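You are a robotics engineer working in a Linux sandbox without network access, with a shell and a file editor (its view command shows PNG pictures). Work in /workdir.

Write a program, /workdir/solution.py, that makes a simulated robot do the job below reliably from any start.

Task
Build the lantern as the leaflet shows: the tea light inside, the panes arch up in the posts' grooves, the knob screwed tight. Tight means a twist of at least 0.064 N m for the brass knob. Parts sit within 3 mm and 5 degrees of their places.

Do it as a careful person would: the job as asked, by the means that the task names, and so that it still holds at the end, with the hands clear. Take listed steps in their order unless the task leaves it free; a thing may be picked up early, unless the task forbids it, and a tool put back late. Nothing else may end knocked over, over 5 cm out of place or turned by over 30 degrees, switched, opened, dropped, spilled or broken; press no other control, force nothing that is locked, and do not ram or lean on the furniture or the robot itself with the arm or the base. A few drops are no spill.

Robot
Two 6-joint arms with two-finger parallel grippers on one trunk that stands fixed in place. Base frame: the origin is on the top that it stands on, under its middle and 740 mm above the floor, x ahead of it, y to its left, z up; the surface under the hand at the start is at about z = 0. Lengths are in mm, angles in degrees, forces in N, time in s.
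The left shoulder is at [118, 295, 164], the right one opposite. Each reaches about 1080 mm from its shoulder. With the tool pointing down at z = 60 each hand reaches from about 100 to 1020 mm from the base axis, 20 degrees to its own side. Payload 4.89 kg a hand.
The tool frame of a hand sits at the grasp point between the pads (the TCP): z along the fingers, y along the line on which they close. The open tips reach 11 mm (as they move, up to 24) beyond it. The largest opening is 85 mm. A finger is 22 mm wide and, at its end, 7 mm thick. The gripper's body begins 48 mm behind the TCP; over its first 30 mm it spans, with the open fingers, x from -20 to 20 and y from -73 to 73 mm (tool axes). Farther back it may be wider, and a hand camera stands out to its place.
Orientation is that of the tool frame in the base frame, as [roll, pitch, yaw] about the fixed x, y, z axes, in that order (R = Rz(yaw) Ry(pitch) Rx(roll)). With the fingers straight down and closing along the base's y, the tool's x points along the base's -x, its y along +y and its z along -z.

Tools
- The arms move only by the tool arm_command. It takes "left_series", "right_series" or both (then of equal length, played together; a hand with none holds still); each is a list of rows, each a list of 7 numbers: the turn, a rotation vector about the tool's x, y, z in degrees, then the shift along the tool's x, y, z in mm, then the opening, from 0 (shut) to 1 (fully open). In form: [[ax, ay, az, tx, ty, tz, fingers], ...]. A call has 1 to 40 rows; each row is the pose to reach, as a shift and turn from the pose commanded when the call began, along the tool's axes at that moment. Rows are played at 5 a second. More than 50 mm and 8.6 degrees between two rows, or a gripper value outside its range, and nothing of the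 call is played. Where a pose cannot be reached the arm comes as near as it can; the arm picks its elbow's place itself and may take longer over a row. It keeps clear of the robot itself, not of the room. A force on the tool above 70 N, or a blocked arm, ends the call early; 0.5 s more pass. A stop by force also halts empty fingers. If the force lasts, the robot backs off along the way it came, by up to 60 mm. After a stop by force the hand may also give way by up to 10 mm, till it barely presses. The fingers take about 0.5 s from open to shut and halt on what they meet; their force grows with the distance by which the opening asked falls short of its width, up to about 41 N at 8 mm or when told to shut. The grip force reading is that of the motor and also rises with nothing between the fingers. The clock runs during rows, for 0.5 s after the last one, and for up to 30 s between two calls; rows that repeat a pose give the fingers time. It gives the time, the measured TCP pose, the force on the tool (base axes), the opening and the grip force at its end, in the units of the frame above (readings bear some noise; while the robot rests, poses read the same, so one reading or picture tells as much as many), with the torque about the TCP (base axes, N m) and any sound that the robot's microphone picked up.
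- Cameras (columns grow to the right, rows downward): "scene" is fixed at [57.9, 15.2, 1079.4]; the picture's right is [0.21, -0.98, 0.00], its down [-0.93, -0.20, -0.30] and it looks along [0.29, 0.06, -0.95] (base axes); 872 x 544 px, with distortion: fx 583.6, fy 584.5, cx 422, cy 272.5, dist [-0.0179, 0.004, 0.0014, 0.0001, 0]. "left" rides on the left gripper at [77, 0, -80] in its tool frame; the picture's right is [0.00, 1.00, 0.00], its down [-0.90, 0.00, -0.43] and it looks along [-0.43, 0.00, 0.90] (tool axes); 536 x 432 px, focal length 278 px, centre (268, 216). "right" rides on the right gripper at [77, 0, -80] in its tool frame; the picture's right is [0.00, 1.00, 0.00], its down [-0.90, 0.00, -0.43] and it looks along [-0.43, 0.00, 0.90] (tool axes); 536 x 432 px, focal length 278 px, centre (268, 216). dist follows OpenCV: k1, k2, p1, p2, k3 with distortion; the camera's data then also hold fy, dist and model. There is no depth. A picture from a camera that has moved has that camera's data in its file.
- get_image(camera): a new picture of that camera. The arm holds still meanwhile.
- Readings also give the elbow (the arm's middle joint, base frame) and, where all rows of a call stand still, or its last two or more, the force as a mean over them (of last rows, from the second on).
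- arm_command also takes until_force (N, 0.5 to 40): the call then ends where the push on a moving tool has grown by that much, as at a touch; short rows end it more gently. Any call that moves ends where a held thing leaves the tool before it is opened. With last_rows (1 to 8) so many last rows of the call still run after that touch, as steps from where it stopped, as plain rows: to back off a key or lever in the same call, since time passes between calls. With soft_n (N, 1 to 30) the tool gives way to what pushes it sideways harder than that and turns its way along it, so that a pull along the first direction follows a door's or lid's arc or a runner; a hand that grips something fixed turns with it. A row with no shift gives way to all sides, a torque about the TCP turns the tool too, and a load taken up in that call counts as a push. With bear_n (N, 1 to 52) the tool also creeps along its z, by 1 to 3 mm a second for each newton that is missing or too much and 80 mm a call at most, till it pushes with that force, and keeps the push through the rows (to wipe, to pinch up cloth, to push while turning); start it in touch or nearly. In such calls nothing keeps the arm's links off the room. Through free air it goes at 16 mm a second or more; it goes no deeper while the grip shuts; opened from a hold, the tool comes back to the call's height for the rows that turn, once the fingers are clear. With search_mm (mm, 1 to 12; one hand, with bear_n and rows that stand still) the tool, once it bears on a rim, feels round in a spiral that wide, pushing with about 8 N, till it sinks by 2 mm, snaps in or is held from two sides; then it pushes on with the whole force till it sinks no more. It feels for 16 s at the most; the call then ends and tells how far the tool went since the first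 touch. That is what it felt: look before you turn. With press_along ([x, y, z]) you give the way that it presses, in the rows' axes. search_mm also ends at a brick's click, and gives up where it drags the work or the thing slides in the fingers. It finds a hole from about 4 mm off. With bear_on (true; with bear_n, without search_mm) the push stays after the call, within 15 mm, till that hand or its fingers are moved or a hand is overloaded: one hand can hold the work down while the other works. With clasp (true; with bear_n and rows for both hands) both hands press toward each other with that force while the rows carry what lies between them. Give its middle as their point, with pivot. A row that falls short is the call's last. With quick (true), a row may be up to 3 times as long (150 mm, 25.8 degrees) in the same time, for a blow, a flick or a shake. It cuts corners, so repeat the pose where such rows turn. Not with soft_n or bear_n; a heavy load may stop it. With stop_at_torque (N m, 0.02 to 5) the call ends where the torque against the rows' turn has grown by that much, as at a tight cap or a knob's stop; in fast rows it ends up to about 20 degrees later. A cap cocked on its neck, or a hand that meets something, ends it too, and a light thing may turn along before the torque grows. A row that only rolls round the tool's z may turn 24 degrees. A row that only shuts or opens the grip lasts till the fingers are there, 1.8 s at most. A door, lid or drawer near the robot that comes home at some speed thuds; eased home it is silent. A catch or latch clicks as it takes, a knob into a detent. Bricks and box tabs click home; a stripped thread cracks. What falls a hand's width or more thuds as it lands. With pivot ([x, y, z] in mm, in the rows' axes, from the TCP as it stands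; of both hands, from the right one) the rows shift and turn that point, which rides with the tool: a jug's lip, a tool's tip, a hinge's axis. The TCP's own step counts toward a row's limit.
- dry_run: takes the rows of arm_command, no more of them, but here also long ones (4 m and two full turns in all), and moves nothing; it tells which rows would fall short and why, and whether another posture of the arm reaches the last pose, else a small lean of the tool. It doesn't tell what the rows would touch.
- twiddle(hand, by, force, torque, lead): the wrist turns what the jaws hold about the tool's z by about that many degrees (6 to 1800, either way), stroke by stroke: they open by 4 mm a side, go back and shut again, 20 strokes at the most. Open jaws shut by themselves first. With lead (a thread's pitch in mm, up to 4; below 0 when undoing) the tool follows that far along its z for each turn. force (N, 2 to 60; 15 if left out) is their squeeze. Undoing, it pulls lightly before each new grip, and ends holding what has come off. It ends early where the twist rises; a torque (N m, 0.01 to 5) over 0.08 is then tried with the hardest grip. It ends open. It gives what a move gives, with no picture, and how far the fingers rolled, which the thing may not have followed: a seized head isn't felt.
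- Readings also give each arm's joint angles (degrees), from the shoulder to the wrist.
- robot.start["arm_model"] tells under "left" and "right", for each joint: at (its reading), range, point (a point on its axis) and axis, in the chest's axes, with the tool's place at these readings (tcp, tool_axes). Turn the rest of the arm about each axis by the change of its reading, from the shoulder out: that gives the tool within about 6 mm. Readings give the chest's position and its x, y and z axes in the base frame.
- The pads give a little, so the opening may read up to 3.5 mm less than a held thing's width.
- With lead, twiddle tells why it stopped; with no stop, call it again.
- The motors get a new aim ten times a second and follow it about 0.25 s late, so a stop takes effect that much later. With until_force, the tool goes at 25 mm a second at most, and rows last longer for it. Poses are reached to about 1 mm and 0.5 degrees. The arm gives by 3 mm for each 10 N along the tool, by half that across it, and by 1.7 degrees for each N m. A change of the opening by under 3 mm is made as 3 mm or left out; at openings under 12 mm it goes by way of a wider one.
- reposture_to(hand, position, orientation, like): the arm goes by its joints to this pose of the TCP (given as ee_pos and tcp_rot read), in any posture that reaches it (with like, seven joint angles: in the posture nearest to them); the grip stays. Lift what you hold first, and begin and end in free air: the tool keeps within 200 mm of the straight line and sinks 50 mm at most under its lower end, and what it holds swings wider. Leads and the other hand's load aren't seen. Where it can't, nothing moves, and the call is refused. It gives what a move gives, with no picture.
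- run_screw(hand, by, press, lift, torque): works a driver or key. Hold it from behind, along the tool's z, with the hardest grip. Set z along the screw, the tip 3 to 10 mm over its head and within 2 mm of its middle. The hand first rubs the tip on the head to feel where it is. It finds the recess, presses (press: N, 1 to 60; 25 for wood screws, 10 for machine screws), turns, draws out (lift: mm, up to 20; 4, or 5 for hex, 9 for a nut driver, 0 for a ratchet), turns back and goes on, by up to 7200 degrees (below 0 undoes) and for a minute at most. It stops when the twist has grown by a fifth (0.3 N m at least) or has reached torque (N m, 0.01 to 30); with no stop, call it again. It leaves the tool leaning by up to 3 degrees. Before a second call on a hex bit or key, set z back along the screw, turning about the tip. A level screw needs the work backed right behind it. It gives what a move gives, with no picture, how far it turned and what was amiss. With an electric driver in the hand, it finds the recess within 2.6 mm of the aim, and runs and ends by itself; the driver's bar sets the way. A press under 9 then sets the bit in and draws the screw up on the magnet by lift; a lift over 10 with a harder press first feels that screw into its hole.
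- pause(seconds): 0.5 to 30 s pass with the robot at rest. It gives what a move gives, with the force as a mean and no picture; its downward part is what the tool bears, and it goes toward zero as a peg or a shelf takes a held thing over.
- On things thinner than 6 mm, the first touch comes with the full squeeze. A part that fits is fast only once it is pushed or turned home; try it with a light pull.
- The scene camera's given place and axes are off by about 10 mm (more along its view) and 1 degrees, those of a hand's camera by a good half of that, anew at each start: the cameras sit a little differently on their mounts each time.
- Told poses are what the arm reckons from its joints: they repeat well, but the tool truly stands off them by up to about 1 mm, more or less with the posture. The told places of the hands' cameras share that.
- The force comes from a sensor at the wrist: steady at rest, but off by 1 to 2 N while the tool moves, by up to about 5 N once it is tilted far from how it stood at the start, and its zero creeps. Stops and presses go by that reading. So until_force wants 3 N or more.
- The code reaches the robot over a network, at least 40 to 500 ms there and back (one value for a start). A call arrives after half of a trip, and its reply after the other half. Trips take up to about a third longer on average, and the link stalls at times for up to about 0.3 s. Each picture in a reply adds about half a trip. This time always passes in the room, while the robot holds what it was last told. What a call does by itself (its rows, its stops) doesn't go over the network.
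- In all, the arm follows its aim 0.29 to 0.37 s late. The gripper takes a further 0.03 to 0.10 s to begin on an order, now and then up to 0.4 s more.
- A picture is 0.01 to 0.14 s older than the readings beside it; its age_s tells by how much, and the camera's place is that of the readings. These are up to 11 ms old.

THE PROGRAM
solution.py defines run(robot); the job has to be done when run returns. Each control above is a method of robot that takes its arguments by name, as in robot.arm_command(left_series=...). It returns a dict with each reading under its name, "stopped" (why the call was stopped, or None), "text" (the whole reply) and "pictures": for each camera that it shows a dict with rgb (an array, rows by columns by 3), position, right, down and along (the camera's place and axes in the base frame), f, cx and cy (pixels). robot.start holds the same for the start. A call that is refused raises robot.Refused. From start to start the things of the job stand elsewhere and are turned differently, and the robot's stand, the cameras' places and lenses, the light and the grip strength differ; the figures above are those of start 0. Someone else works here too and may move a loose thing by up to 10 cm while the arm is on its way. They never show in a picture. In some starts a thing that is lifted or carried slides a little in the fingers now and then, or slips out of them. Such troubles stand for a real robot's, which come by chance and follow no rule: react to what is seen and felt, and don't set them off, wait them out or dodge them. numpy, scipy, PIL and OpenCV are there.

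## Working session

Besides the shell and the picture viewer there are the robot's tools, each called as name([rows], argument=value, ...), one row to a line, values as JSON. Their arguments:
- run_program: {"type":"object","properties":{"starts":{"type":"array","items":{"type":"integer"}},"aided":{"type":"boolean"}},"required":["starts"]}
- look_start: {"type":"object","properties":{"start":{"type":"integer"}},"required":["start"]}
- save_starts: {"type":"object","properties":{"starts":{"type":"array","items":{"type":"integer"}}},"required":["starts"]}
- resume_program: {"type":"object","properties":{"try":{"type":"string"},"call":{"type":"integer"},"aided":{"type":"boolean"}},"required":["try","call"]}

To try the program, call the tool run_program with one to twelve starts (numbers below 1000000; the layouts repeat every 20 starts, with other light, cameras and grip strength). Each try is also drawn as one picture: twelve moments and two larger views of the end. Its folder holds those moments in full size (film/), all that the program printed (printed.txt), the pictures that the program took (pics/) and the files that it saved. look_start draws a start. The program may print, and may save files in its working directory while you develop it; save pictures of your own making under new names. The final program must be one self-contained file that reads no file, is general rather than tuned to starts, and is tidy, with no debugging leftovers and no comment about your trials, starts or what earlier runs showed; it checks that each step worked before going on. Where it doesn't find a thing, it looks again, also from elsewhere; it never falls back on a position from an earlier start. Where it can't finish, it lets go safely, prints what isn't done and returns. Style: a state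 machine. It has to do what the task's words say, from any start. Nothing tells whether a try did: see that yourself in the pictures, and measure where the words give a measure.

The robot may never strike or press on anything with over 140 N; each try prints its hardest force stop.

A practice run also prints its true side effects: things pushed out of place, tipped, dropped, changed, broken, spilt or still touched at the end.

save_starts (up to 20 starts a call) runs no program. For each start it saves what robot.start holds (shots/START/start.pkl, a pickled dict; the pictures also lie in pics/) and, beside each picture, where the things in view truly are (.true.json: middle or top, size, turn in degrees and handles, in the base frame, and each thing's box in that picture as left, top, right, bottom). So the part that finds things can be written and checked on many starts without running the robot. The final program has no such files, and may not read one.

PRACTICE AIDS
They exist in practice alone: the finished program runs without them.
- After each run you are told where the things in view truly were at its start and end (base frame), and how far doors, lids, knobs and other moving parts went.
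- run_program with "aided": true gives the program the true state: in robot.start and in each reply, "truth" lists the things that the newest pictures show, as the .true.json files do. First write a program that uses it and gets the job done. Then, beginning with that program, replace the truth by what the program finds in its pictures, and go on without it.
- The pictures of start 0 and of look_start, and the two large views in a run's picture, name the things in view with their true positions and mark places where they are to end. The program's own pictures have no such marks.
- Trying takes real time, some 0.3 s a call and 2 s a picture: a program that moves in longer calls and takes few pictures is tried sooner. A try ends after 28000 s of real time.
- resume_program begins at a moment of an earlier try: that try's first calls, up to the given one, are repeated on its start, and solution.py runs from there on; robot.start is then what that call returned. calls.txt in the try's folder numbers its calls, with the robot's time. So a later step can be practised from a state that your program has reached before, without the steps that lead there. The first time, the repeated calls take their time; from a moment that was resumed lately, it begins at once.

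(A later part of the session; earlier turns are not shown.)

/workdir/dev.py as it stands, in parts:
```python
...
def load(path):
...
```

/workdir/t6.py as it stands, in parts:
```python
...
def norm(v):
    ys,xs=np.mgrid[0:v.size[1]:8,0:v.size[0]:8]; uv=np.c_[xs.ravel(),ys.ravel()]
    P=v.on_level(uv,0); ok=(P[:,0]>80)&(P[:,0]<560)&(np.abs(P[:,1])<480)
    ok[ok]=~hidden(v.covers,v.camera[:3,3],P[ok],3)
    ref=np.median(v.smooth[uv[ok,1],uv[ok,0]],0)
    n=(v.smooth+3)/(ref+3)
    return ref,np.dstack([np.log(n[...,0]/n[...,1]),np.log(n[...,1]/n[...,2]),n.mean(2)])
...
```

run_program(starts=[60,61,62,63,64,65,66,67,68,69,70,71], aided=false)

```text
start 60: the program ran to its end; ended at 1098 s after 526 calls; force stops 0; side effects: none; picture: runs/029_start60/film.png
truly, at the start (base frame, mm): brass candle holder middle [219.0, 208.0, 15.0], turned 39.0 degrees; battery tea light middle [300.0, 185.0, 36.0], turned -15.0 degrees; grooved post middle [375.0, 305.0, 69.0], turned -90.0 degrees; grooved post middle [445.0, 305.0, 69.0], turned 0.0 degrees; grooved post middle [375.0, 235.0, 69.0], turned 0.0 degrees; grooved post middle [445.0, 235.0, 69.0], turned -180.0 degrees; stamped acetate pane middle [448.0, -110.0, 61.0], turned -90.0 degrees; stamped acetate pane middle [378.0, -110.0, 61.0], turned -90.0 degrees; stamped acetate pane middle [448.0, -220.0, 61.0], turned -90.0 degrees; stamped acetate pane middle [378.0, -220.0, 61.0], turned -90.0 degrees; square lantern frame middle [295.0, -90.0, 16.0], turned -90.0 degrees; lantern roof middle [239.0, 48.0, 38.0], turned -22.0 degrees; lantern leaflet middle [637.0, -14.0, 133.0], turned -92.0 degrees; lantern foot middle [385.0, 55.0, 19.0], turned -90.0 degrees; lantern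 board middle [375.0, 55.0, 14.0], turned -90.0 degrees
truly, at the end (base frame, mm): brass candle holder middle [386.0, 55.0, 32.0], turned 8.0 degrees; battery tea light middle [386.0, 55.0, 52.0], turned -106.0 degrees; grooved post middle [425.0, 15.0, 74.0], turned -91.0 degrees; grooved post middle [345.0, 95.0, 74.0], turned 89.0 degrees; grooved post middle [345.0, 15.0, 74.0], turned 179.0 degrees; stamped acetate pane middle [345.0, 55.0, 81.0], turned 90.0 degrees; stamped acetate pane middle [385.0, 15.0, 81.0], turned 179.0 degrees; square lantern frame middle [385.0, 55.0, 132.0], turned 90.0 degrees; lantern roof middle [385.0, 55.0, 161.0], turned 89.0 degrees; brass knob middle [385.0, 55.0, 193.0], turned 124.0 degrees
the lantern is built

start 61: the program ran to its end; ended at 1024 s after 515 calls; force stops 0; side effects: none; picture: runs/029_start61/film.png
truly, at the start (base frame, mm): brass candle holder middle [289.0, 258.0, 19.0], turned 63.0 degrees; battery tea light middle [286.0, 22.0, 36.0], turned 119.0 degrees; grooved post middle [375.0, 305.0, 69.0], turned -90.0 degrees; grooved post middle [445.0, 305.0, 69.0], turned 0.0 degrees; grooved post middle [375.0, 235.0, 69.0], turned 0.0 degrees; grooved post middle [445.0, 235.0, 69.0], turned 180.0 degrees; stamped acetate pane middle [448.0, -110.0, 61.0], turned -90.0 degrees; stamped acetate pane middle [378.0, -110.0, 61.0], turned -90.0 degrees; stamped acetate pane middle [448.0, -220.0, 61.0], turned -90.0 degrees; stamped acetate pane middle [378.0, -220.0, 61.0], turned -90.0 degrees; square lantern frame middle [295.0, -90.0, 16.0], turned -90.0 degrees; lantern roof middle [291.0, -231.0, 38.0], turned 14.0 degrees; brass knob middle [220.0, 289.0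, 13.0], turned 1.0 degrees; lantern leaflet middle [635.0, 59.0, 133.0], turned -91.0 degrees; lantern foot middle [385.0, 55.0, 19.0], turned -90.0 degrees; lantern board middle [375.0, 55.0, 14.0], turned -90.0 degrees
truly, at the end (base frame, mm): brass candle holder middle [385.0, 54.0, 32.0], turned 3.0 degrees; battery tea light middle [385.0, 54.0, 52.0], turned 58.0 degrees; grooved post middle [425.0, 15.0, 74.0], turned -91.0 degrees; grooved post middle [345.0, 95.0, 74.0], turned 89.0 degrees; grooved post middle [345.0, 15.0, 74.0], turned 179.0 degrees; stamped acetate pane middle [345.0, 55.0, 81.0], turned -91.0 degrees; stamped acetate pane middle [385.0, 15.0, 81.0], turned 179.0 degrees; square lantern frame middle [385.0, 55.0, 132.0], turned -91.0 degrees; lantern roof middle [385.0, 55.0, 161.0], turned 88.0 degrees; brass knob middle [385.0, 55.0, 193.0], turned -125.0 degrees
the lantern is built

start 62: the program ran to its end; ended at 1032 s after 505 calls; force stops 0; side effects: none; picture: runs/029_start62/film.png
truly, at the start (base frame, mm): brass candle holder middle [282.0, 286.0, 19.0], turned -133.0 degrees; battery tea light middle [219.0, -27.0, 32.0], turned -49.0 degrees; grooved post middle [375.0, 255.0, 69.0], turned -90.0 degrees; grooved post middle [445.0, 255.0, 69.0], turned 0.0 degrees; grooved post middle [375.0, 185.0, 69.0], turned 0.0 degrees; grooved post middle [445.0, 185.0, 69.0], turned -180.0 degrees; stamped acetate pane middle [448.0, -160.0, 61.0], turned -90.0 degrees; stamped acetate pane middle [378.0, -160.0, 61.0], turned -90.0 degrees; stamped acetate pane middle [448.0, -270.0, 61.0], turned -90.0 degrees; stamped acetate pane middle [378.0, -270.0, 61.0], turned -90.0 degrees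; square lantern frame middle [295.0, -140.0, 16.0], turned -90.0 degrees; lantern roof middle [292.0, -272.0, 38.0], turned -90.0 degrees; brass knob middle [236.0, 139.0, 22.0], turned -168.0 degrees; lantern leaflet middle [638.0, -56.0, 133.0], turned -89.0 degrees; lantern foot middle [385.0, 5.0, 19.0], turned -90.0 degrees; lantern board middle [375.0, 5.0, 14.0], turned -90.0 degrees
truly, at the end (base frame, mm): brass candle holder middle [385.0, 5.0, 32.0], turned -105.0 degrees; battery tea light middle [386.0, 5.0, 52.0], turned 163.0 degrees; grooved post middle [425.0, -35.0, 74.0], turned -90.0 degrees; grooved post middle [345.0, 45.0, 74.0], turned 89.0 degrees; grooved post middle [345.0, -35.0, 74.0], turned 180.0 degrees; stamped acetate pane middle [345.0, 5.0, 81.0], turned -91.0 degrees; stamped acetate pane middle [384.0, -35.0, 81.0], turned 179.0 degrees; square lantern frame middle [385.0, 5.0, 132.0], turned -91.0 degrees; lantern roof middle [385.0, 5.0, 161.0], turned -2.0 degrees; brass knob middle [385.0, 5.0, 193.0], turned -170.0 degrees
the lantern is built

start 63: the program ran to its end; ended at 957 s after 520 calls; force stops 0; side effects: none; picture: runs/029_start63/film.png
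truly, at the start (base frame, mm): brass candle holder middle [274.0, -49.0, 19.0], turned -144.0 degrees; battery tea light middle [207.0, 153.0, 27.0], turned -142.0 degrees; grooved post middle [375.0, 155.0, 69.0], turned -90.0 degrees; grooved post middle [445.0, 155.0, 69.0], turned 0.0 degrees; grooved post middle [375.0, 85.0, 69.0], turned 0.0 degrees; grooved post middle [445.0, 85.0, 69.0], turned -180.0 degrees; stamped acetate pane middle [448.0, -260.0, 61.0], turned -90.0 degrees; stamped acetate pane middle [378.0, -260.0, 61.0], turned -90.0 degrees; stamped acetate pane middle [448.0, -370.0, 61.0], turned -90.0 degrees; stamped acetate pane middle [378.0, -370.0, 61.0], turned -90.0 degrees; square lantern frame middle [281.0, -244.0, 16.0], turned -174.0 degrees; lantern roof middle [292.0, -372.0, 38.0], turned -90.0 degrees; brass knob middle [264.0, 46.0, 22.0], turned -77.0 degrees; lantern leaflet middle [644.0, -96.0, 133.0], turned -91.0 degrees; lantern foot middle [385.0, -95.0, 19.0], turned -90.0 degrees; lantern board middle [375.0, -95.0, 14.0], turned -90.0 degrees
truly, at the end (base frame, mm): brass candle holder middle [385.0, -95.0, 32.0], turned 67.0 degrees; battery tea light middle [386.0, -94.0, 52.0], turned -143.0 degrees; grooved post middle [425.0, -135.0, 74.0], turned -91.0 degrees; grooved post middle [345.0, -55.0, 74.0], turned 90.0 degrees; grooved post middle [345.0, -135.0, 74.0], turned 179.0 degrees; stamped acetate pane middle [345.0, -95.0, 81.0], turned 89.0 degrees; stamped acetate pane middle [385.0, -135.0, 81.0], turned 179.0 degrees; square lantern frame middle [385.0, -95.0, 132.0], turned 179.0 degrees; lantern roof middle [385.0, -95.0, 161.0], turned 178.0 degrees; brass knob middle [385.0, -95.0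, 193.0], turned -79.0 degrees
trouble: stopped in row 7 (right hand): the held thing left the tool; the commanded pose is now the measured one
trouble: stopped in row 7 (right hand): the held thing left the tool; the commanded pose is now the measured one
the lantern is built

start 64: the program ran to its end; ended at 1066 s after 520 calls; force stops 0; side effects: none; picture: runs/029_start64/film.png
truly, at the start (base frame, mm): brass candle holder middle [205.0, 3.0, 10.0], turned 115.0 degrees; battery tea light middle [242.0, -88.0, 36.0], turned -134.0 degrees; grooved post middle [375.0, 105.0, 69.0], turned -90.0 degrees; grooved post middle [445.0, 105.0, 69.0], turned 0.0 degrees; grooved post middle [375.0, 35.0, 69.0], turned 0.0 degrees; grooved post middle [445.0, 35.0, 69.0], turned -180.0 degrees; stamped acetate pane middle [448.0, -310.0, 61.0], turned -90.0 degrees; stamped acetate pane middle [378.0, -310.0, 61.0], turned -90.0 degrees; stamped acetate pane middle [448.0, -420.0, 61.0], turned -90.0 degrees; stamped acetate pane middle [378.0, -420.0, 61.0], turned -90.0 degrees; square lantern frame middle [243.0, -208.0, 16.0], turned -165.0 degrees; lantern roof middle [305.0, -372.0, 38.0], turned -23.0 degrees; brass knob middle [271.0, 141.0, 22.0], turned -15.0 degrees; lantern leaflet middle [644.0, -248.0, 133.0], turned -90.0 degrees; lantern foot middle [385.0, -145.0, 19.0], turned -90.0 degrees; lantern board middle [375.0, -145.0, 14.0], turned -90.0 degrees
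truly, at the end (base frame, mm): brass candle holder middle [386.0, -145.0, 32.0], turned 173.0 degrees; battery tea light middle [386.0, -145.0, 52.0], turned -105.0 degrees; grooved post middle [425.0, -185.0, 74.0], turned -91.0 degrees; grooved post middle [345.0, -105.0, 74.0], turned 89.0 degrees; grooved post middle [345.0, -185.0, 74.0], turned 179.0 degrees; grooved post middle [425.0, -105.0, 74.0], turned -1.0 degrees; stamped acetate pane middle [345.0, -144.0, 81.0], turned 89.0 degrees; stamped acetate pane middle [385.0, -185.0, 81.0], turned 179.0 degrees; square lantern frame middle [385.0, -145.0, 132.0], turned -1.0 degrees; lantern roof middle [385.0, -145.0, 161.0], turned -92.0 degrees; brass knob middle [385.0, -145.0, 193.0], turned -47.0 degrees
trouble: the candle holder is not where it was
the lantern is built

start 65: the program ran to its end; ended at 1083 s after 560 calls; force stops 0; side effects: none; picture: runs/029_start65/film.png
truly, at the start (base frame, mm): brass candle holder middle [501.0, 272.0, 19.0], turned 145.0 degrees; battery tea light middle [194.0, 297.0, 19.0], turned 84.0 degrees; grooved post middle [375.0, 255.0, 69.0], turned -90.0 degrees; grooved post middle [445.0, 255.0, 69.0], turned 0.0 degrees; grooved post middle [375.0, 185.0, 69.0], turned 0.0 degrees; grooved post middle [445.0, 185.0, 69.0], turned 180.0 degrees; stamped acetate pane middle [448.0, -160.0, 61.0], turned -90.0 degrees; stamped acetate pane middle [378.0, -160.0, 61.0], turned -90.0 degrees; stamped acetate pane middle [448.0, -270.0, 61.0], turned -90.0 degrees; stamped acetate pane middle [378.0, -270.0, 61.0], turned -90.0 degrees; square lantern frame middle [214.0, 68.0, 14.0], turned 7.0 degrees; lantern roof middle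 [273.0, -181.0, 38.0], turned -101.0 degrees; brass knob middle [210.0, -70.0, 13.0], turned -115.0 degrees; lantern leaflet middle [637.0, -2.0, 133.0], turned -91.0 degrees; lantern foot middle [385.0, 5.0, 19.0], turned -90.0 degrees; lantern board middle [375.0, 5.0, 14.0], turned -90.0 degrees
truly, at the end (base frame, mm): brass candle holder middle [385.0, 6.0, 32.0], turned 119.0 degrees; battery tea light middle [385.0, 6.0, 52.0], turned -151.0 degrees; grooved post middle [425.0, -35.0, 74.0], turned -91.0 degrees; grooved post middle [345.0, 45.0, 74.0], turned 89.0 degrees; grooved post middle [345.0, -34.0, 74.0], turned 179.0 degrees; grooved post middle [425.0, 45.0, 74.0], turned 0.0 degrees; stamped acetate pane middle [345.0, 6.0, 81.0], turned -91.0 degrees; stamped acetate pane middle [385.0, 45.0, 81.0], turned -1.0 degrees; stamped acetate pane middle [425.0, 4.0, 81.0], turned -91.0 degrees; stamped acetate pane middle [384.0, -35.0, 81.0], turned -1.0 degrees; square lantern frame middle [385.0, 5.0, 132.0], turned 178.0 degrees; lantern roof middle [385.0, 5.0, 161.0], turned -93.0 degrees; brass knob middle [385.0, 5.0, 193.0], turned -91.0 degrees
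the lantern is built

start 66: the program ran to its end; ended at 962 s after 538 calls; force stops 0; side effects: none; picture: runs/029_start66/film.png
truly, at the start (base frame, mm): brass candle holder middle [151.0, 187.0, 19.0], turned -69.0 degrees; battery tea light middle [185.0, -4.0, 36.0], turned -66.0 degrees; grooved post middle [275.0, 155.0, 69.0], turned -90.0 degrees; grooved post middle [345.0, 155.0, 69.0], turned 0.0 degrees; grooved post middle [275.0, 85.0, 69.0], turned 0.0 degrees; grooved post middle [345.0, 85.0, 69.0], turned -180.0 degrees; stamped acetate pane middle [348.0, -260.0, 61.0], turned -90.0 degrees; stamped acetate pane middle [279.0, -260.0, 61.0], turned -90.0 degrees; stamped acetate pane middle [351.0, -370.0, 61.0], turned -90.0 degrees; stamped acetate pane middle [281.0, -370.0, 61.0], turned -90.0 degrees; square lantern frame middle [196.0, -240.0, 16.0], turned -90.0 degrees; lantern roof middle [193.0, -372.0, 38.0], turned -90.0 degrees; brass knob middle [165.0, -151.0, 22.0], turned -45.0 degrees; lantern leaflet middle [532.0, -82.0, 133.0], turned -90.0 degrees; lantern foot middle [286.0, -95.0, 19.0], turned -90.0 degrees; lantern board middle [276.0, -95.0, 14.0], turned -90.0 degrees
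truly, at the end (base frame, mm): brass candle holder middle [286.0, -94.0, 32.0], turned -69.0 degrees; battery tea light middle [287.0, -94.0, 52.0], turned 115.0 degrees; grooved post middle [325.0, -135.0, 74.0], turned -91.0 degrees; grooved post middle [246.0, -55.0, 74.0], turned 89.0 degrees; grooved post middle [246.0, -134.0, 74.0], turned 179.0 degrees; grooved post middle [326.0, -55.0, 74.0], turned -1.0 degrees; stamped acetate pane middle [246.0, -94.0, 81.0], turned 89.0 degrees; stamped acetate pane middle [286.0, -55.0, 81.0], turned 179.0 degrees; stamped acetate pane middle [326.0, -95.0, 81.0], turned 89.0 degrees; stamped acetate pane middle [285.0, -135.0, 81.0], turned -1.0 degrees; square lantern frame middle [286.0, -95.0, 132.0], turned -92.0 degrees; lantern roof middle [286.0, -95.0, 161.0], turned 87.0 degrees; brass knob middle [286.0, -95.0, 193.0], turned -48.0 degrees
the lantern is built

start 67: the program ran to its end; ended at 909 s after 477 calls; force stops 0; side effects: none; picture: runs/029_start67/film.png
truly, at the start (base frame, mm): brass candle holder middle [168.0, 200.0, 15.0], turned -171.0 degrees; battery tea light middle [279.0, 107.0, 36.0], turned 104.0 degrees; grooved post middle [325.0, 255.0, 69.0], turned -90.0 degrees; grooved post middle [395.0, 255.0, 69.0], turned 0.0 degrees; grooved post middle [325.0, 185.0, 69.0], turned 0.0 degrees; grooved post middle [395.0, 185.0, 69.0], turned 180.0 degrees; stamped acetate pane middle [398.0, -160.0, 61.0], turned -90.0 degrees; stamped acetate pane middle [328.0, -160.0, 61.0], turned -90.0 degrees; stamped acetate pane middle [398.0, -270.0, 61.0], turned -90.0 degrees; stamped acetate pane middle [328.0, -270.0, 61.0], turned -90.0 degrees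; square lantern frame middle [157.0, -17.0, 14.0], turned 127.0 degrees; lantern roof middle [226.0, -227.0, 38.0], turned 38.0 degrees; brass knob middle [194.0, 147.0, 22.0], turned -15.0 degrees; lantern leaflet middle [586.0, -39.0, 133.0], turned -89.0 degrees; lantern foot middle [335.0, 5.0, 19.0], turned -90.0 degrees; lantern board middle [325.0, 5.0, 14.0], turned -90.0 degrees
truly, at the end (base frame, mm): brass candle holder middle [335.0, 5.0, 32.0], turned 158.0 degrees; battery tea light middle [336.0, 4.0, 52.0], turned 14.0 degrees; grooved post middle [375.0, -35.0, 74.0], turned -91.0 degrees; grooved post middle [295.0, 45.0, 74.0], turned 89.0 degrees; grooved post middle [295.0, -35.0, 74.0], turned 180.0 degrees; grooved post middle [375.0, 45.0, 74.0], turned -1.0 degrees; stamped acetate pane middle [295.0, 5.0, 81.0], turned 89.0 degrees; stamped acetate pane middle [335.0, 45.0, 81.0], turned -1.0 degrees; stamped acetate pane middle [375.0, 4.0, 81.0], turned -91.0 degrees; stamped acetate pane middle [335.0, -35.0, 81.0], turned 179.0 degrees; square lantern frame middle [335.0, 5.0, 132.0], turned 89.0 degrees; lantern roof middle [335.0, 5.0, 161.0], turned -92.0 degrees; brass knob middle [335.0, 5.0, 193.0], turned -18.0 degrees
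the lantern is built

start 68: the program ran to its end; ended at 1062 s after 570 calls; force stops 0; side effects: none; picture: runs/029_start68/film.png
truly, at the start (base frame, mm): brass candle holder middle [206.0, 310.0, 10.0], turned -157.0 degrees; battery tea light middle [259.0, 227.0, 36.0], turned -159.0 degrees; grooved post middle [375.0, 305.0, 69.0], turned -90.0 degrees; grooved post middle [445.0, 305.0, 69.0], turned 0.0 degrees; grooved post middle [375.0, 235.0, 69.0], turned 0.0 degrees; grooved post middle [445.0, 235.0, 69.0], turned 180.0 degrees; stamped acetate pane middle [448.0, -110.0, 61.0], turned -90.0 degrees; stamped acetate pane middle [378.0, -110.0, 61.0], turned -90.0 degrees; stamped acetate pane middle [448.0, -220.0, 61.0], turned -90.0 degrees; stamped acetate pane middle [378.0, -220.0, 61.0], turned -90.0 degrees; square lantern frame middle [237.0, -87.0, 16.0], turned 126.0 degrees; lantern roof middle [528.0, -222.0, 36.0], turned -2.0 degrees; brass knob middle [286.0, 94.0, 22.0], turned 33.0 degrees; lantern leaflet middle [641.0, 134.0, 133.0], turned -92.0 degrees; lantern foot middle [385.0, 55.0, 19.0], turned -90.0 degrees; lantern board middle [375.0, 55.0, 14.0], turned -90.0 degrees
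truly, at the end (base frame, mm): brass candle holder middle [386.0, 55.0, 32.0], turned -161.0 degrees; battery tea light middle [386.0, 54.0, 52.0], turned 110.0 degrees; grooved post middle [425.0, 15.0, 74.0], turned -91.0 degrees; grooved post middle [345.0, 95.0, 74.0], turned 89.0 degrees; grooved post middle [345.0, 15.0, 74.0], turned 180.0 degrees; stamped acetate pane middle [345.0, 56.0, 81.0], turned 89.0 degrees; stamped acetate pane middle [385.0, 15.0, 81.0], turned 179.0 degrees; square lantern frame middle [385.0, 56.0, 132.0], turned 90.0 degrees; lantern roof middle [385.0, 56.0, 161.0], turned -1.0 degrees; brass knob middle [385.0, 56.0, 193.0], turned 122.0 degrees
trouble: stopped in row 16 (right hand): the held thing left the tool; the commanded pose is now the measured one
trouble: stopped in row 3 (right hand): the held thing left the tool; the commanded pose is now the measured one
the lantern is built

start 69: the program ran to its end; ended at 1013 s after 524 calls; force stops 0; side effects: none; picture: runs/029_start69/film.png
truly, at the start (base frame, mm): brass candle holder middle [178.0, 73.0, 17.0], turned 58.0 degrees; battery tea light middle [442.0, 282.0, 36.0], turned -176.0 degrees; grooved post middle [325.0, 255.0, 69.0], turned -90.0 degrees; grooved post middle [395.0, 255.0, 69.0], turned 0.0 degrees; grooved post middle [325.0, 185.0, 69.0], turned 0.0 degrees; grooved post middle [395.0, 185.0, 69.0], turned 180.0 degrees; stamped acetate pane middle [398.0, -160.0, 61.0], turned -90.0 degrees; stamped acetate pane middle [328.0, -160.0, 61.0], turned -90.0 degrees; stamped acetate pane middle [398.0, -270.0, 61.0], turned -90.0 degrees; stamped acetate pane middle [328.0, -270.0, 61.0], turned -90.0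 degrees; square lantern frame middle [169.0, -53.0, 14.0], turned 106.0 degrees; lantern roof middle [242.0, -272.0, 38.0], turned -90.0 degrees; brass knob middle [211.0, 152.0, 22.0], turned 1.0 degrees; lantern leaflet middle [581.0, 27.0, 133.0], turned -89.0 degrees; lantern foot middle [335.0, 5.0, 19.0], turned -90.0 degrees; lantern board middle [325.0, 5.0, 14.0], turned -90.0 degrees
truly, at the end (base frame, mm): brass candle holder middle [335.0, 5.0, 32.0], turned 114.0 degrees; battery tea light middle [336.0, 5.0, 52.0], turned -25.0 degrees; grooved post middle [375.0, -35.0, 74.0], turned -90.0 degrees; grooved post middle [295.0, 45.0, 74.0], turned 90.0 degrees; grooved post middle [295.0, -35.0, 74.0], turned 179.0 degrees; grooved post middle [375.0, 45.0, 74.0], turned -1.0 degrees; stamped acetate pane middle [295.0, 5.0, 81.0], turned 89.0 degrees; stamped acetate pane middle [335.0, -35.0, 81.0], turned 179.0 degrees; square lantern frame middle [335.0, 5.0, 132.0], turned -91.0 degrees; lantern roof middle [335.0, 5.0, 161.0], turned -2.0 degrees; brass knob middle [335.0, 5.0, 193.0], turned 8.0 degrees
trouble: stopped in row 5 (right hand): the held thing left the tool; the commanded pose is now the measured one
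the lantern is built

start 70: the program ran to its end; ended at 1083 s after 577 calls; force stops 0; side effects: none; picture: runs/029_start70/film.png
truly, at the start (base frame, mm): brass candle holder middle [234.0, 30.0, 19.0], turned -74.0 degrees; battery tea light middle [160.0, -84.0, 27.0], turned -3.0 degrees; grooved post middle [325.0, 255.0, 69.0], turned -90.0 degrees; grooved post middle [395.0, 255.0, 69.0], turned 0.0 degrees; grooved post middle [325.0, 185.0, 69.0], turned 0.0 degrees; grooved post middle [395.0, 185.0, 69.0], turned 180.0 degrees; stamped acetate pane middle [398.0, -160.0, 61.0], turned -90.0 degrees; stamped acetate pane middle [328.0, -160.0, 61.0], turned -90.0 degrees; stamped acetate pane middle [398.0, -270.0, 61.0], turned -90.0 degrees; stamped acetate pane middle [328.0, -270.0, 61.0], turned -90.0 degrees; square lantern frame middle [245.0, -140.0, 16.0], turned -90.0 degrees; lantern roof middle [242.0, -272.0, 38.0], turned -90.0 degrees; brass knob middle [451.0, 238.0, 22.0], turned 1.0 degrees; lantern leaflet middle [589.0, 9.0, 133.0], turned -92.0 degrees; lantern foot middle [335.0, 5.0, 19.0], turned -90.0 degrees; lantern board middle [325.0, 5.0, 14.0], turned -90.0 degrees
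truly, at the end (base frame, mm): brass candle holder middle [335.0, 6.0, 32.0], turned -74.0 degrees; battery tea light middle [335.0, 6.0, 52.0], turned -147.0 degrees; grooved post middle [375.0, -35.0, 74.0], turned -91.0 degrees; grooved post middle [295.0, 45.0, 74.0], turned 89.0 degrees; grooved post middle [295.0, -35.0, 74.0], turned 180.0 degrees; grooved post middle [375.0, 45.0, 74.0], turned 0.0 degrees; stamped acetate pane middle [295.0, 5.0, 81.0], turned 90.0 degrees; stamped acetate pane middle [334.0, -35.0, 81.0], turned -1.0 degrees; square lantern frame middle [335.0, 5.0, 132.0], turned -1.0 degrees; lantern roof middle [335.0, 5.0, 161.0], turned 178.0 degrees; brass knob middle [335.0, 5.0, 193.0], turned -2.0 degrees
trouble: stopped in row 6 (left hand): the held thing left the tool; the commanded pose is now the measured one
trouble: stopped in row 9 (left hand): the held thing left the tool; the commanded pose is now the measured one
the lantern is built

start 71: the program ran to its end; ended at 977 s after 488 calls; force stops 0; side effects: none; picture: runs/029_start71/film.png
truly, at the start (base frame, mm): brass candle holder middle [251.0, 69.0, 19.0], turned 120.0 degrees; battery tea light middle [322.0, 190.0, 36.0], turned -129.0 degrees; grooved post middle [375.0, 205.0, 69.0], turned -90.0 degrees; grooved post middle [445.0, 205.0, 69.0], turned 0.0 degrees; grooved post middle [375.0, 135.0, 69.0], turned 0.0 degrees; grooved post middle [445.0, 135.0, 69.0], turned -180.0 degrees; stamped acetate pane middle [448.0, -210.0, 61.0], turned -90.0 degrees; stamped acetate pane middle [378.0, -210.0, 61.0], turned -90.0 degrees; stamped acetate pane middle [448.0, -320.0, 61.0], turned -90.0 degrees; stamped acetate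 pane middle [378.0, -320.0, 61.0], turned -90.0 degrees; square lantern frame middle [220.0, -137.0, 14.0], turned 70.0 degrees; lantern roof middle [292.0, -322.0, 38.0], turned -90.0 degrees; brass knob middle [239.0, -30.0, 22.0], turned -174.0 degrees; lantern leaflet middle [633.0, -43.0, 133.0], turned -90.0 degrees; lantern foot middle [385.0, -45.0, 19.0], turned -90.0 degrees; lantern board middle [375.0, -45.0, 14.0], turned -90.0 degrees
truly, at the end (base frame, mm): brass candle holder middle [386.0, -45.0, 32.0], turned 180.0 degrees; battery tea light middle [386.0, -45.0, 52.0], turned -158.0 degrees; grooved post middle [425.0, -85.0, 74.0], turned -91.0 degrees; grooved post middle [345.0, -5.0, 74.0], turned 89.0 degrees; grooved post middle [345.0, -84.0, 74.0], turned 179.0 degrees; grooved post middle [425.0, -5.0, 74.0], turned -1.0 degrees; stamped acetate pane middle [345.0, -45.0, 81.0], turned 89.0 degrees; stamped acetate pane middle [386.0, -5.0, 81.0], turned 179.0 degrees; stamped acetate pane middle [425.0, -45.0, 81.0], turned 89.0 degrees; stamped acetate pane middle [384.0, -85.0, 81.0], turned 179.0 degrees; square lantern frame middle [385.0, -45.0, 132.0], turned 89.0 degrees; lantern roof middle [385.0, -45.0, 161.0], turned 178.0 degrees; brass knob middle [385.0, -44.0, 193.0], turned -115.0 degrees
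the lantern is built
```

```bash
cd /workdir; cp solution.py final_candidate_2.txt; cat t40.py; ls runs/029_start60; tail -30 runs/029_start60/calls.txt | cut -c1-260; grep -n "torque\|TIGHT" solution.py
```

```text
import sys, glob, json, re, os, numpy as np, cv2
run = sys.argv[1]
FOOT = {10:(335,5),11:(385,-45),12:(335,55),13:(285,-45),14:(385,-95),15:(385,55),17:(385,55),18:(385,-45),0:(385,55),1:(385,55),2:(385,5),3:(385,-95)}
FOOT.update(json.loads(sys.argv[2]) if len(sys.argv) > 2 else {})
rows = []
for d in sorted(glob.glob(f'runs/{run}_start*'), key=lambda s: int(s.split('start')[1])):
    n = int(d.split('start')[1]); f = FOOT.get(n % 20) or FOOT[str(n % 20)]
    c = np.array([*f, 85.])
    pics = sorted(glob.glob(d + '/pics/*_left.json') + glob.glob(d + '/pics/*_right.json'), key=lambda s: int(os.path.basename(s).split('_')[0]))
    best = {}
    for k, p in enumerate(pics):
        j = json.load(open(p)); j = j.get('camera', j) if isinstance(j.get('camera'), dict) else j
        R = np.c_[j['right'], j['down'], j['along']]; e = np.array(j['position'])
        l = (c - e) @ R
        if l[2] < 100: continue
        uv = l[:2] / l[2] * j['f'] + (j['cx'], j['cy'])
        s = (c - e) / np.linalg.norm(c - e)
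        if s[2] < -0.85 or not (40 < uv[0] < 496 and 40 < uv[1] < 390) or k < 0.45 * len(pics): continue
        best[int(np.round(np.degrees(np.arctan2(s[1], s[0])) / 45)) % 8] = (k, p, uv, l[2], R)
    tiles = []
    for a, (k, p, uv, z, R) in sorted(best.items(), key=lambda t: -t[1][0])[:5]:
        im = cv2.imread(p.replace('.json', '.png'))
        up = R.T @ (0, 0, 1); ang = np.degrees(np.arctan2(up[0], -up[1]))
        M = cv2.getRotationMatrix2D((float(uv[0]), float(uv[1])), ang, z / 278 * 0.85); M[:, 2] += np.array([80, 80]) - uv
        t = cv2.warpAffine(im, M, (160, 160), flags=cv2.INTER_CUBIC)
        t = (255 * (t / 255.) ** 0.65).astype(np.uint8)
        cv2.putText(t, f'{n}:{a*45}', (2, 12), 0, 0.4, (0, 255, 255)); tiles.append(t)
    tiles += [np.zeros((160, 160, 3), np.uint8)] * (5 - len(tiles))
    rows.append(np.hstack(tiles))
rows += [np.zeros_like(rows[0])] * (len(rows) % 2)
h = len(rows) // 2
cv2.imwrite('v/a.png', np.hstack([np.vstack(rows[:h]), np.vstack(rows[h:])]))
calls.txt
film
film.png
pics
printed.txt
solution.py
497 902.7 s get_image
498 904.5 s arm_command
499 904.8 s get_image
500 905.3 s get_image
501 906.7 s arm_command
502 909.2 s arm_command
503 909.6 s dry_run
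504 913.7 s arm_command
505 943.1 s twiddle
506 944.4 s arm_command
507 947.6 s arm_command
508 976.4 s twiddle
509 977.7 s arm_command
510 981.0 s arm_command
511 1010.4 s twiddle
512 1011.7 s arm_command
513 1015.0 s arm_command
514 1044.4 s twiddle
515 1045.7 s arm_command
516 1049.0 s arm_command
517 1084.2 s twiddle
518 1085.5 s arm_command
519 1086.6 s arm_command
520 1088.2 s arm_command
521 1090.2 s arm_command
522 1091.9 s arm_command
523 1094.2 s arm_command
524 1094.5 s get_image
525 1095.0 s dry_run
526 1098.0 s arm_command
2092:            stopped = self.rig.call("twiddle", hand=hand.side, by=450, torque=TWIST / 2, lead=PITCH)["stopped"] or ""
2108:        stopped = self.rig.call("arm_command", **rows, stop_at_torque=TWIST)["stopped"] or ""
2109:        tight = "torque grew" in stopped and hand.holds(pinch.width)
```

View /workdir/runs/029_start68/film.png

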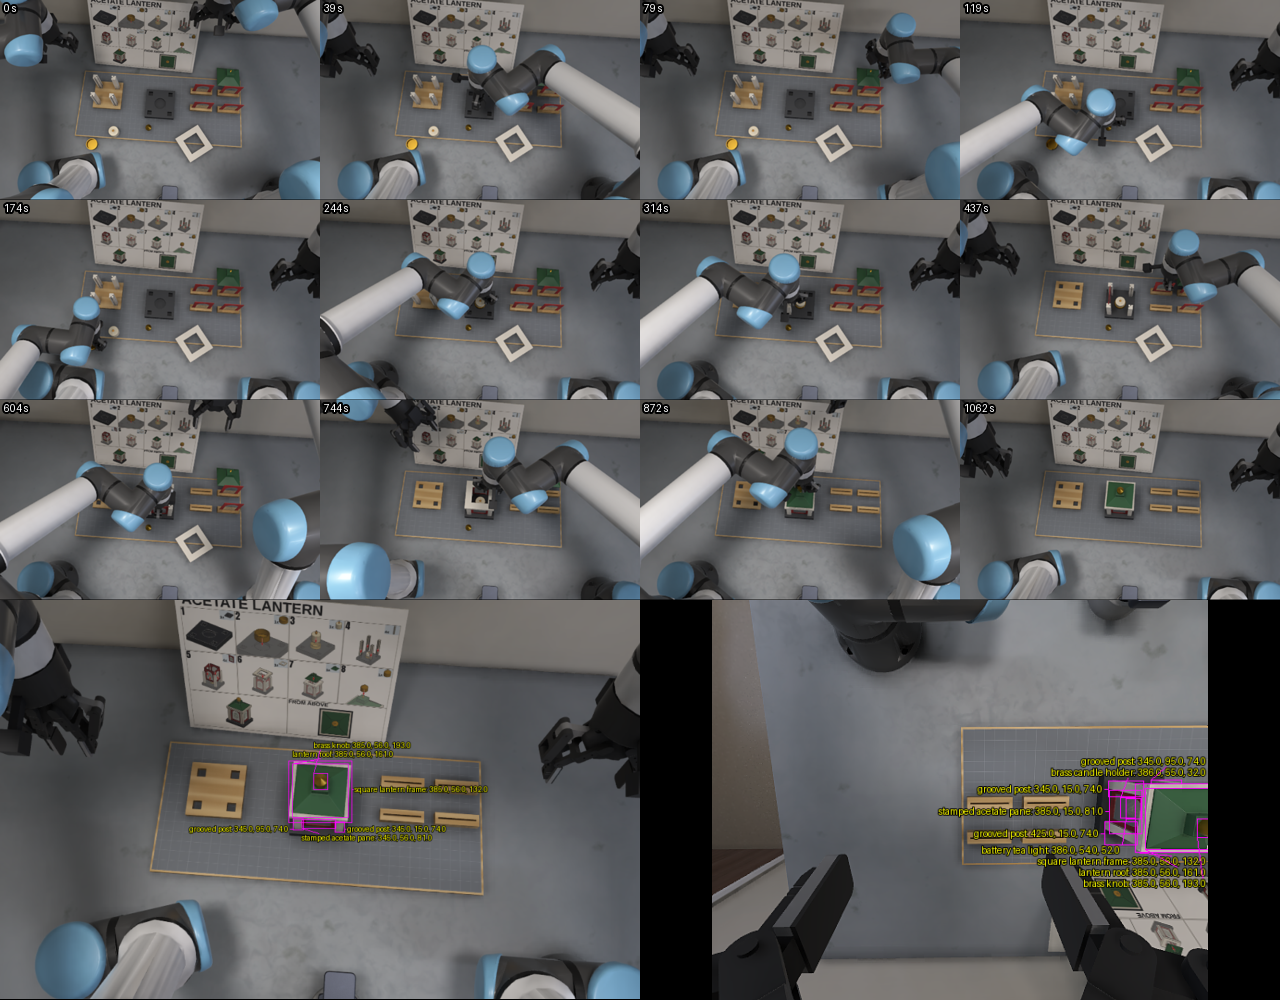

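```bash
cd /workdir; python3 t40.py 029 '{"4":[385,-145],"5":[385,5],"6":[286,-95],"7":[335,5],"8":[385,55],"9":[335,5],"16":[385,-45],"19":[385,55]}'; sed -n 2075,2172p solution.py; grep -n "^TWIST\|^PITCH" solution.py
```

```text
        hand, pinch = self.hand, KNOB.pinches[0]
        hand.opening = pinch.opening
        for yaw in (0, 90, -90):
            T = self.over_knob(self.thing.pose[:3, 3], yaw)
            if self.pilot.go(hand, raised(T, 45), [T]):
                self.close_on(hand, T, pinch)
                self.hold = inv(T) @ self.thing.pose
                return self.screw
        raise Trouble("no way to take hold of the knob")

    def screw(self):
        """Run the knob down in short spells, each from a fresh grip, till it holds the twist."""
        hand, thing = self.hand, self.thing
        thing.pose, thing.fallen, self.hold = hand.tool @ self.hold, True, None
        spot = self.over_knob(thing.pose[:3, 3], heading(hand.tool @ pose(axes=DOWN)))
        self.take_over(hand)
        for _ in range(10):
            stopped = self.rig.call("twiddle", hand=hand.side, by=450, torque=TWIST / 2, lead=PITCH)["stopped"] or ""
            if "shut on nothing" in stopped:
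                break
            hand.aim = hand.tool
            hand.set_fingers(KNOB.pinches[0].width + 10, rows=2)
            hand.move(spot, step=5)
            if stopped and self.tighten():
                hand.move(hand.aim @ AWAY, step=10)
                return self.verify
        raise Trouble("the knob does not get tight")

    def tighten(self):
        """Give the knob a slow last turn, and tell whether the twist has risen to what is asked."""
        hand, pinch = self.hand, KNOB.pinches[0]
        hand.set_fingers(0)
        rows = hand.rows([hand.aim @ spin(Z, a) for a in range(1, 41)])
        stopped = self.rig.call("arm_command", **rows, stop_at_torque=TWIST)["stopped"] or ""
        tight = "torque grew" in stopped and hand.holds(pinch.width)
        hand.aim = hand.tool
        hand.set_fingers(pinch.width + 10)
        return tight

    def verify(self):
        thing, part = self.thing, self.thing.part
        thing.pose, thing.stand, thing.fallen = self.world.foot @ self.step.seat, None, True
        views = self.look_at_seat()
        seat = self.seat_in(views)
        body = Loose(seat, (0.2 if part is PANE else 1.5, 1.5, 2, 1, 1, 1.5), shape=part.shape)
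        fit(views, [body], self.world.known(thing), reaches=(4, 3, 2, 2))
        thing.pose = grooves_forward(views[:1], body.pose) if part is POST else body.pose
        distance, angle = misfit(part, seat, body.pose)
        if body.support < 0.6 or distance > 3 or angle > 4 or gap(seat, thing.pose)[1] > 45:
            raise Trouble(f"the {part.name} is not seen in its place")
        return self.accept

    def accept(self):
        self.thing.pose, self.step.thing = self.world.foot @ self.step.seat, self.thing
        return self.choose

    # ---- trouble, and the end

    def recover(self):
        hand, thing = self.hand, self.thing
        if thing is None:
            return self.survey
        hand.aim = hand.tool
        if self.is_holding():
            other = self.rig.other(hand)
            other.aim = other.tool
            if gap(other.tool, hand.tool)[0] < 150:
                other.set_fingers(OPEN)
                other.move(other.aim @ AWAY, step=10)
            self.lift(min(25, 300 - hand.aim[2, 3]))
            self.take_over(hand)
            return self.carry if self.step.ready and self.refusals < 3 else self.put_down
        if self.hold is not None:
            middle = apply(hand.tool @ self.hold, thing.part.middle)
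            thing.pose, thing.fallen, self.hold = pose((*middle[:2], BOARD_TOP)), True, None
        for hand in self.rig.hands:
            hand.aim = hand.tool
            hand.set_fingers(max(hand.width, 20 if self.grip is None else self.grip.pinch.opening))
            if self.world.room(apply(hand.tool, hand_points(round(hand.opening)))) < 20:
                hand.move(hand.aim @ shift(0, 0, -40), step=10)
        return self.find

    def give_up(self):
        with contextlib.suppress(*self.mishaps):
            if self.is_holding():
                self.put_down()
        return self.finish

    def finish(self):
        for hand in self.rig.hands if self.pilot else ():
            with contextlib.suppress(*self.mishaps):
                self.pilot.park(hand)
        left = [step.part.name for step in self.steps if step.thing is None]
        print("not done: " + ", ".join(left) if left else "the lantern is built")


def run(robot):
    Builder(robot).run()
1438:TWIST, PITCH = 0.12, 1.0
```

View /workdir/v/a.png

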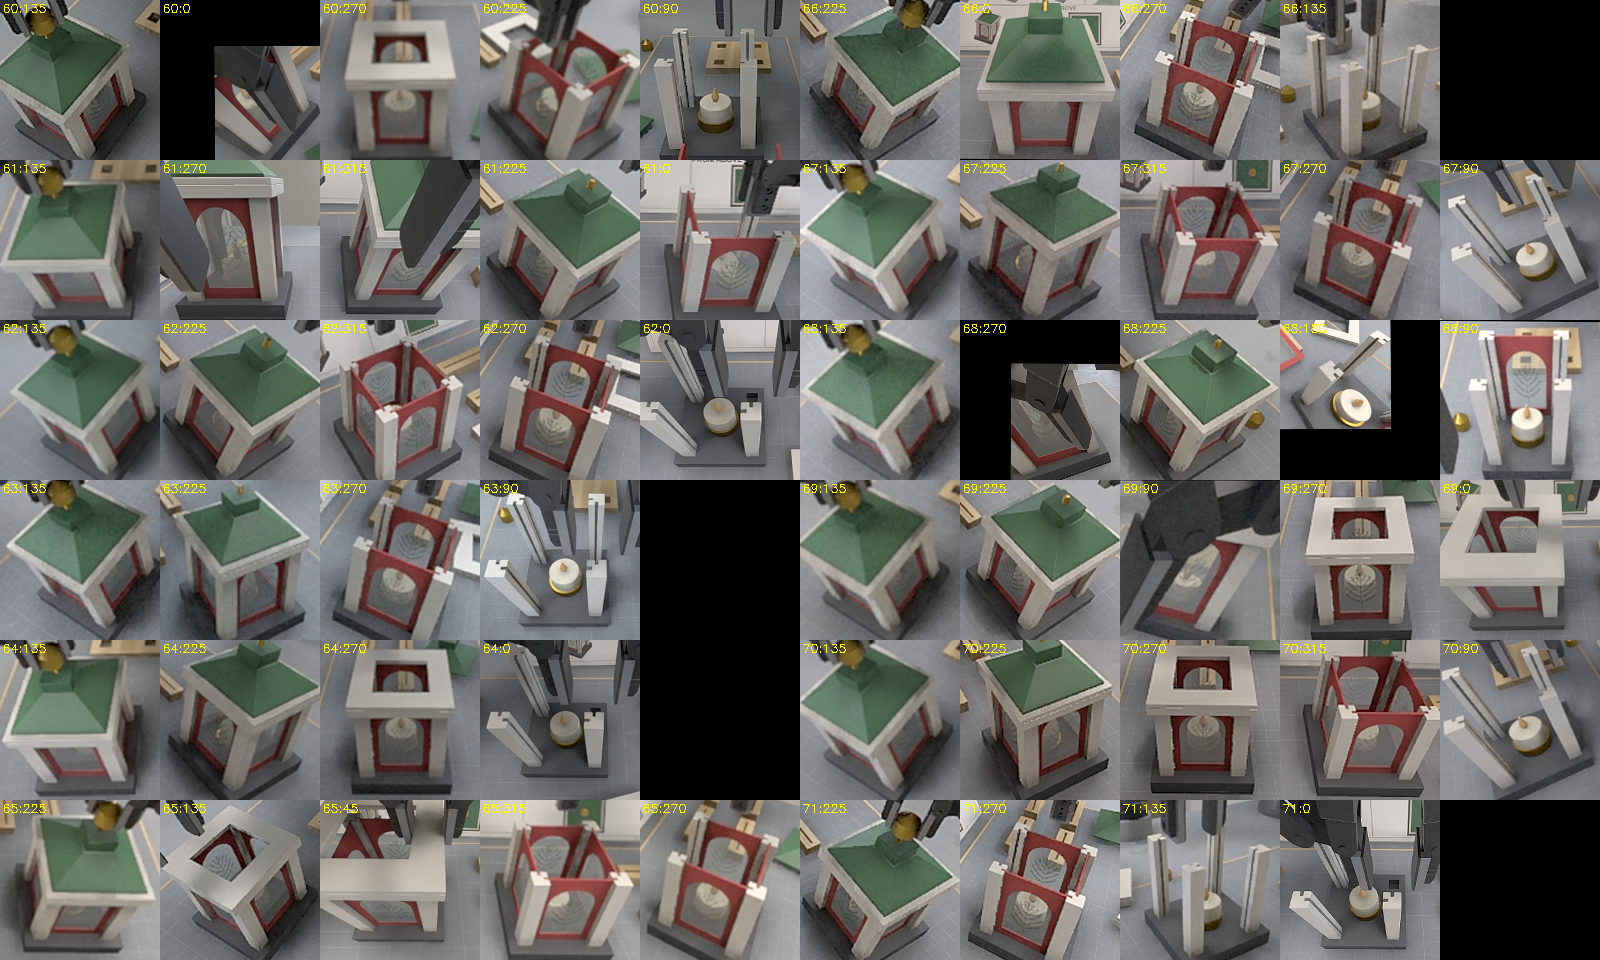

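```bash
cd /workdir; cat t41.py; for n in 63 68 69 70; do echo == $n; cat runs/029_start$n/printed.txt; ls runs/029_start$n/pics/*.png | wc -l; ls runs/029_start$n/pics/*_scene.png | xargs -n1 basename | tr '\n' ' '; echo; done; grep -n "#" solution.py | cut -c1-170 | head -120
```

```text
import sys, glob, json, os, numpy as np, cv2
d, a, b = sys.argv[1], int(sys.argv[2]), int(sys.argv[3]); step = int(sys.argv[4]) if len(sys.argv) > 4 else 1
pics = sorted(glob.glob(d + '/pics/*_left.png') + glob.glob(d + '/pics/*_right.png'), key=lambda s: int(os.path.basename(s).split('_')[0]))
pics = [p for p in pics if a <= int(os.path.basename(p).split('_')[0]) <= b][::step][:30]
tiles = []
for p in pics:
    t = cv2.resize(cv2.imread(p), (268, 216), interpolation=cv2.INTER_AREA); t = (255 * (t / 255.) ** 0.75).astype(np.uint8)
    cv2.putText(t, os.path.basename(p)[:-4], (2, 14), 0, 0.5, (0, 255, 255)); tiles.append(t)
while len(tiles) % 6: tiles.append(np.zeros_like(tiles[0]))
cv2.imwrite('v/a.png', np.vstack([np.hstack(tiles[i:i + 6]) for i in range(0, len(tiles), 6)]))
== 63
trouble: stopped in row 7 (right hand): the held thing left the tool; the commanded pose is now the measured one
trouble: stopped in row 7 (right hand): the held thing left the tool; the commanded pose is now the measured one
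the lantern is built
147
000_scene.png 006_scene.png 
== 68
trouble: stopped in row 16 (right hand): the held thing left the tool; the commanded pose is now the measured one
trouble: stopped in row 3 (right hand): the held thing left the tool; the commanded pose is now the measured one
the lantern is built
158
000_scene.png 005_scene.png 
== 69
trouble: stopped in row 5 (right hand): the held thing left the tool; the commanded pose is now the measured one
the lantern is built
149
000_scene.png 005_scene.png 
== 70
trouble: stopped in row 6 (left hand): the held thing left the tool; the commanded pose is now the measured one
trouble: stopped in row 9 (left hand): the held thing left the tool; the commanded pose is now the measured one
the lantern is built
159
000_scene.png 006_scene.png 
11:# ------------------------------------------------------------------ geometry
216:# ------------------------------------------------------------------ the kit
217:# Each part's frame lies in the middle of its underside, z up; the foot's lies
218:# in the middle of its top, with x away from the robot and y toward the posts.
339:        self.thing = None                 # the part that is in the seat, once the step is done
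340:        self.redone = False               # whether that part was missed later on
356:# ------------------------------------------------------------------ pictures
602:# ------------------------------------------------------------------ the robot
651:        self.limits[4] = 10, 170          # clear of the wrist's singular poses
856:# ------------------------------------------------------------------ finding things by their colours
1148:# ------------------------------------------------------------------ the work place
1161:        self.fallen = False               # whether it may lie in any attitude, and on other things
1329:# ------------------------------------------------------------------ ways of holding a part and of seating it
1435:# ------------------------------------------------------------------ the job
1453:        self.taken = None                 # the held part's pose in the tool's frame, as taken or as it has slid
1454:        self.hold = None                  # the same as last seen; None while no part is held
1455:        self.watched = False              # whether the other hand's camera is set on the seat
1456:        self.views = []                   # the pictures in which the part was found
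1457:        self.missed = []                  # tool poses at which a grasp has failed
1458:        self.dead_ends = []               # places at which a fallen part was looked for in vain
1459:        self.rested = []                  # places at which the part was put down
1460:        self.attempts = 0                 # at this step
1461:        self.refusals = 0                 # how often the part, held as it is, has not gone in
1475:    # ---- getting to know the place
1535:    # ---- finding the next part
1656:    # ---- taking hold
1895:    # ---- carrying
1981:    # ---- seating
2131:    # ---- trouble, and the end
```

```bash
cd /workdir; cat > t42.py <<'E'
import sys, glob, json, os, numpy as np, cv2
run = sys.argv[1]
FOOT = {0:(385,55),1:(385,55),2:(385,5),3:(385,-95),4:(385,-145),5:(385,5),6:(286,-95),7:(335,5),8:(385,55),9:(335,5),10:(335,5),11:(385,-45),12:(335,55),13:(285,-45),14:(385,-95),15:(385,55),16:(385,-45),17:(385,55),18:(385,-45),19:(385,55)}
rows = []
for n in map(int, sys.argv[2:]):
    d = f'runs/{run}_start{n}'
    c = np.array([*FOOT[n % 20], 85.])
    pics = sorted(glob.glob(d + '/pics/*_left.json') + glob.glob(d + '/pics/*_right.json'), key=lambda s: int(os.path.basename(s).split('_')[0]))
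    tiles = []
    for k, p in enumerate(pics):
        j = json.load(open(p)); j = j.get('camera', j) if isinstance(j.get('camera'), dict) else j
        R = np.c_[j['right'], j['down'], j['along']]; e = np.array(j['position'])
        l = (c - e) @ R
        if l[2] < 130: continue
        uv = l[:2] / l[2] * j['f'] + (j['cx'], j['cy'])
        s = (c - e) / np.linalg.norm(c - e)
        if s[2] < -0.85 or not (60 < uv[0] < 476 and 60 < uv[1] < 370): continue
        im = cv2.imread(p.replace('.json', '.png'))
        up = R.T @ (0, 0, 1); ang = np.degrees(np.arctan2(up[0], -up[1]))
        M = cv2.getRotationMatrix2D((float(uv[0]), float(uv[1])), ang, l[2] / 278 * 0.85); M[:, 2] += np.array([80, 80]) - uv
        t = cv2.warpAffine(im, M, (160, 160), flags=cv2.INTER_CUBIC)
        hsv = cv2.cvtColor(t, cv2.COLOR_BGR2HSV).astype(int)
        red = (((hsv[..., 0] < 8) | (hsv[..., 0] > 170)) & (hsv[..., 1] > 110))[20:140, 30:130].mean()
        green = ((hsv[..., 0] > 45) & (hsv[..., 0] < 85) & (hsv[..., 1] > 60))[20:140, 30:130].mean()
        if red < 0.04 or green > 0.12: continue
        t = (255 * (t / 255.) ** 0.65).astype(np.uint8)
        cv2.putText(t, f'{n}:{os.path.basename(p)[:5]} {np.degrees(np.arctan2(s[1], s[0])) % 360:.0f}', (2, 12), 0, 0.4, (0, 255, 255)); tiles.append(t)
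    tiles = [tiles[i] for i in sorted(set(np.linspace(0, len(tiles) - 1, 10).round().astype(int)))]
    tiles += [np.zeros((160, 160, 3), np.uint8)] * (10 - len(tiles))
    rows.append(np.hstack(tiles))
cv2.imwrite('v/b.png', np.vstack(rows))
E
python3 t42.py 029 63 68 69 70 64 60; python3 - <<'E'
import cv2, numpy as np
ims=[cv2.imread(f'/workdir/runs/029_start{n}/film.png')[:600] for n in (63,69,70)]
cv2.imwrite('/workdir/v/c.png', np.vstack(ims))
E
```

```text
(no output)
```

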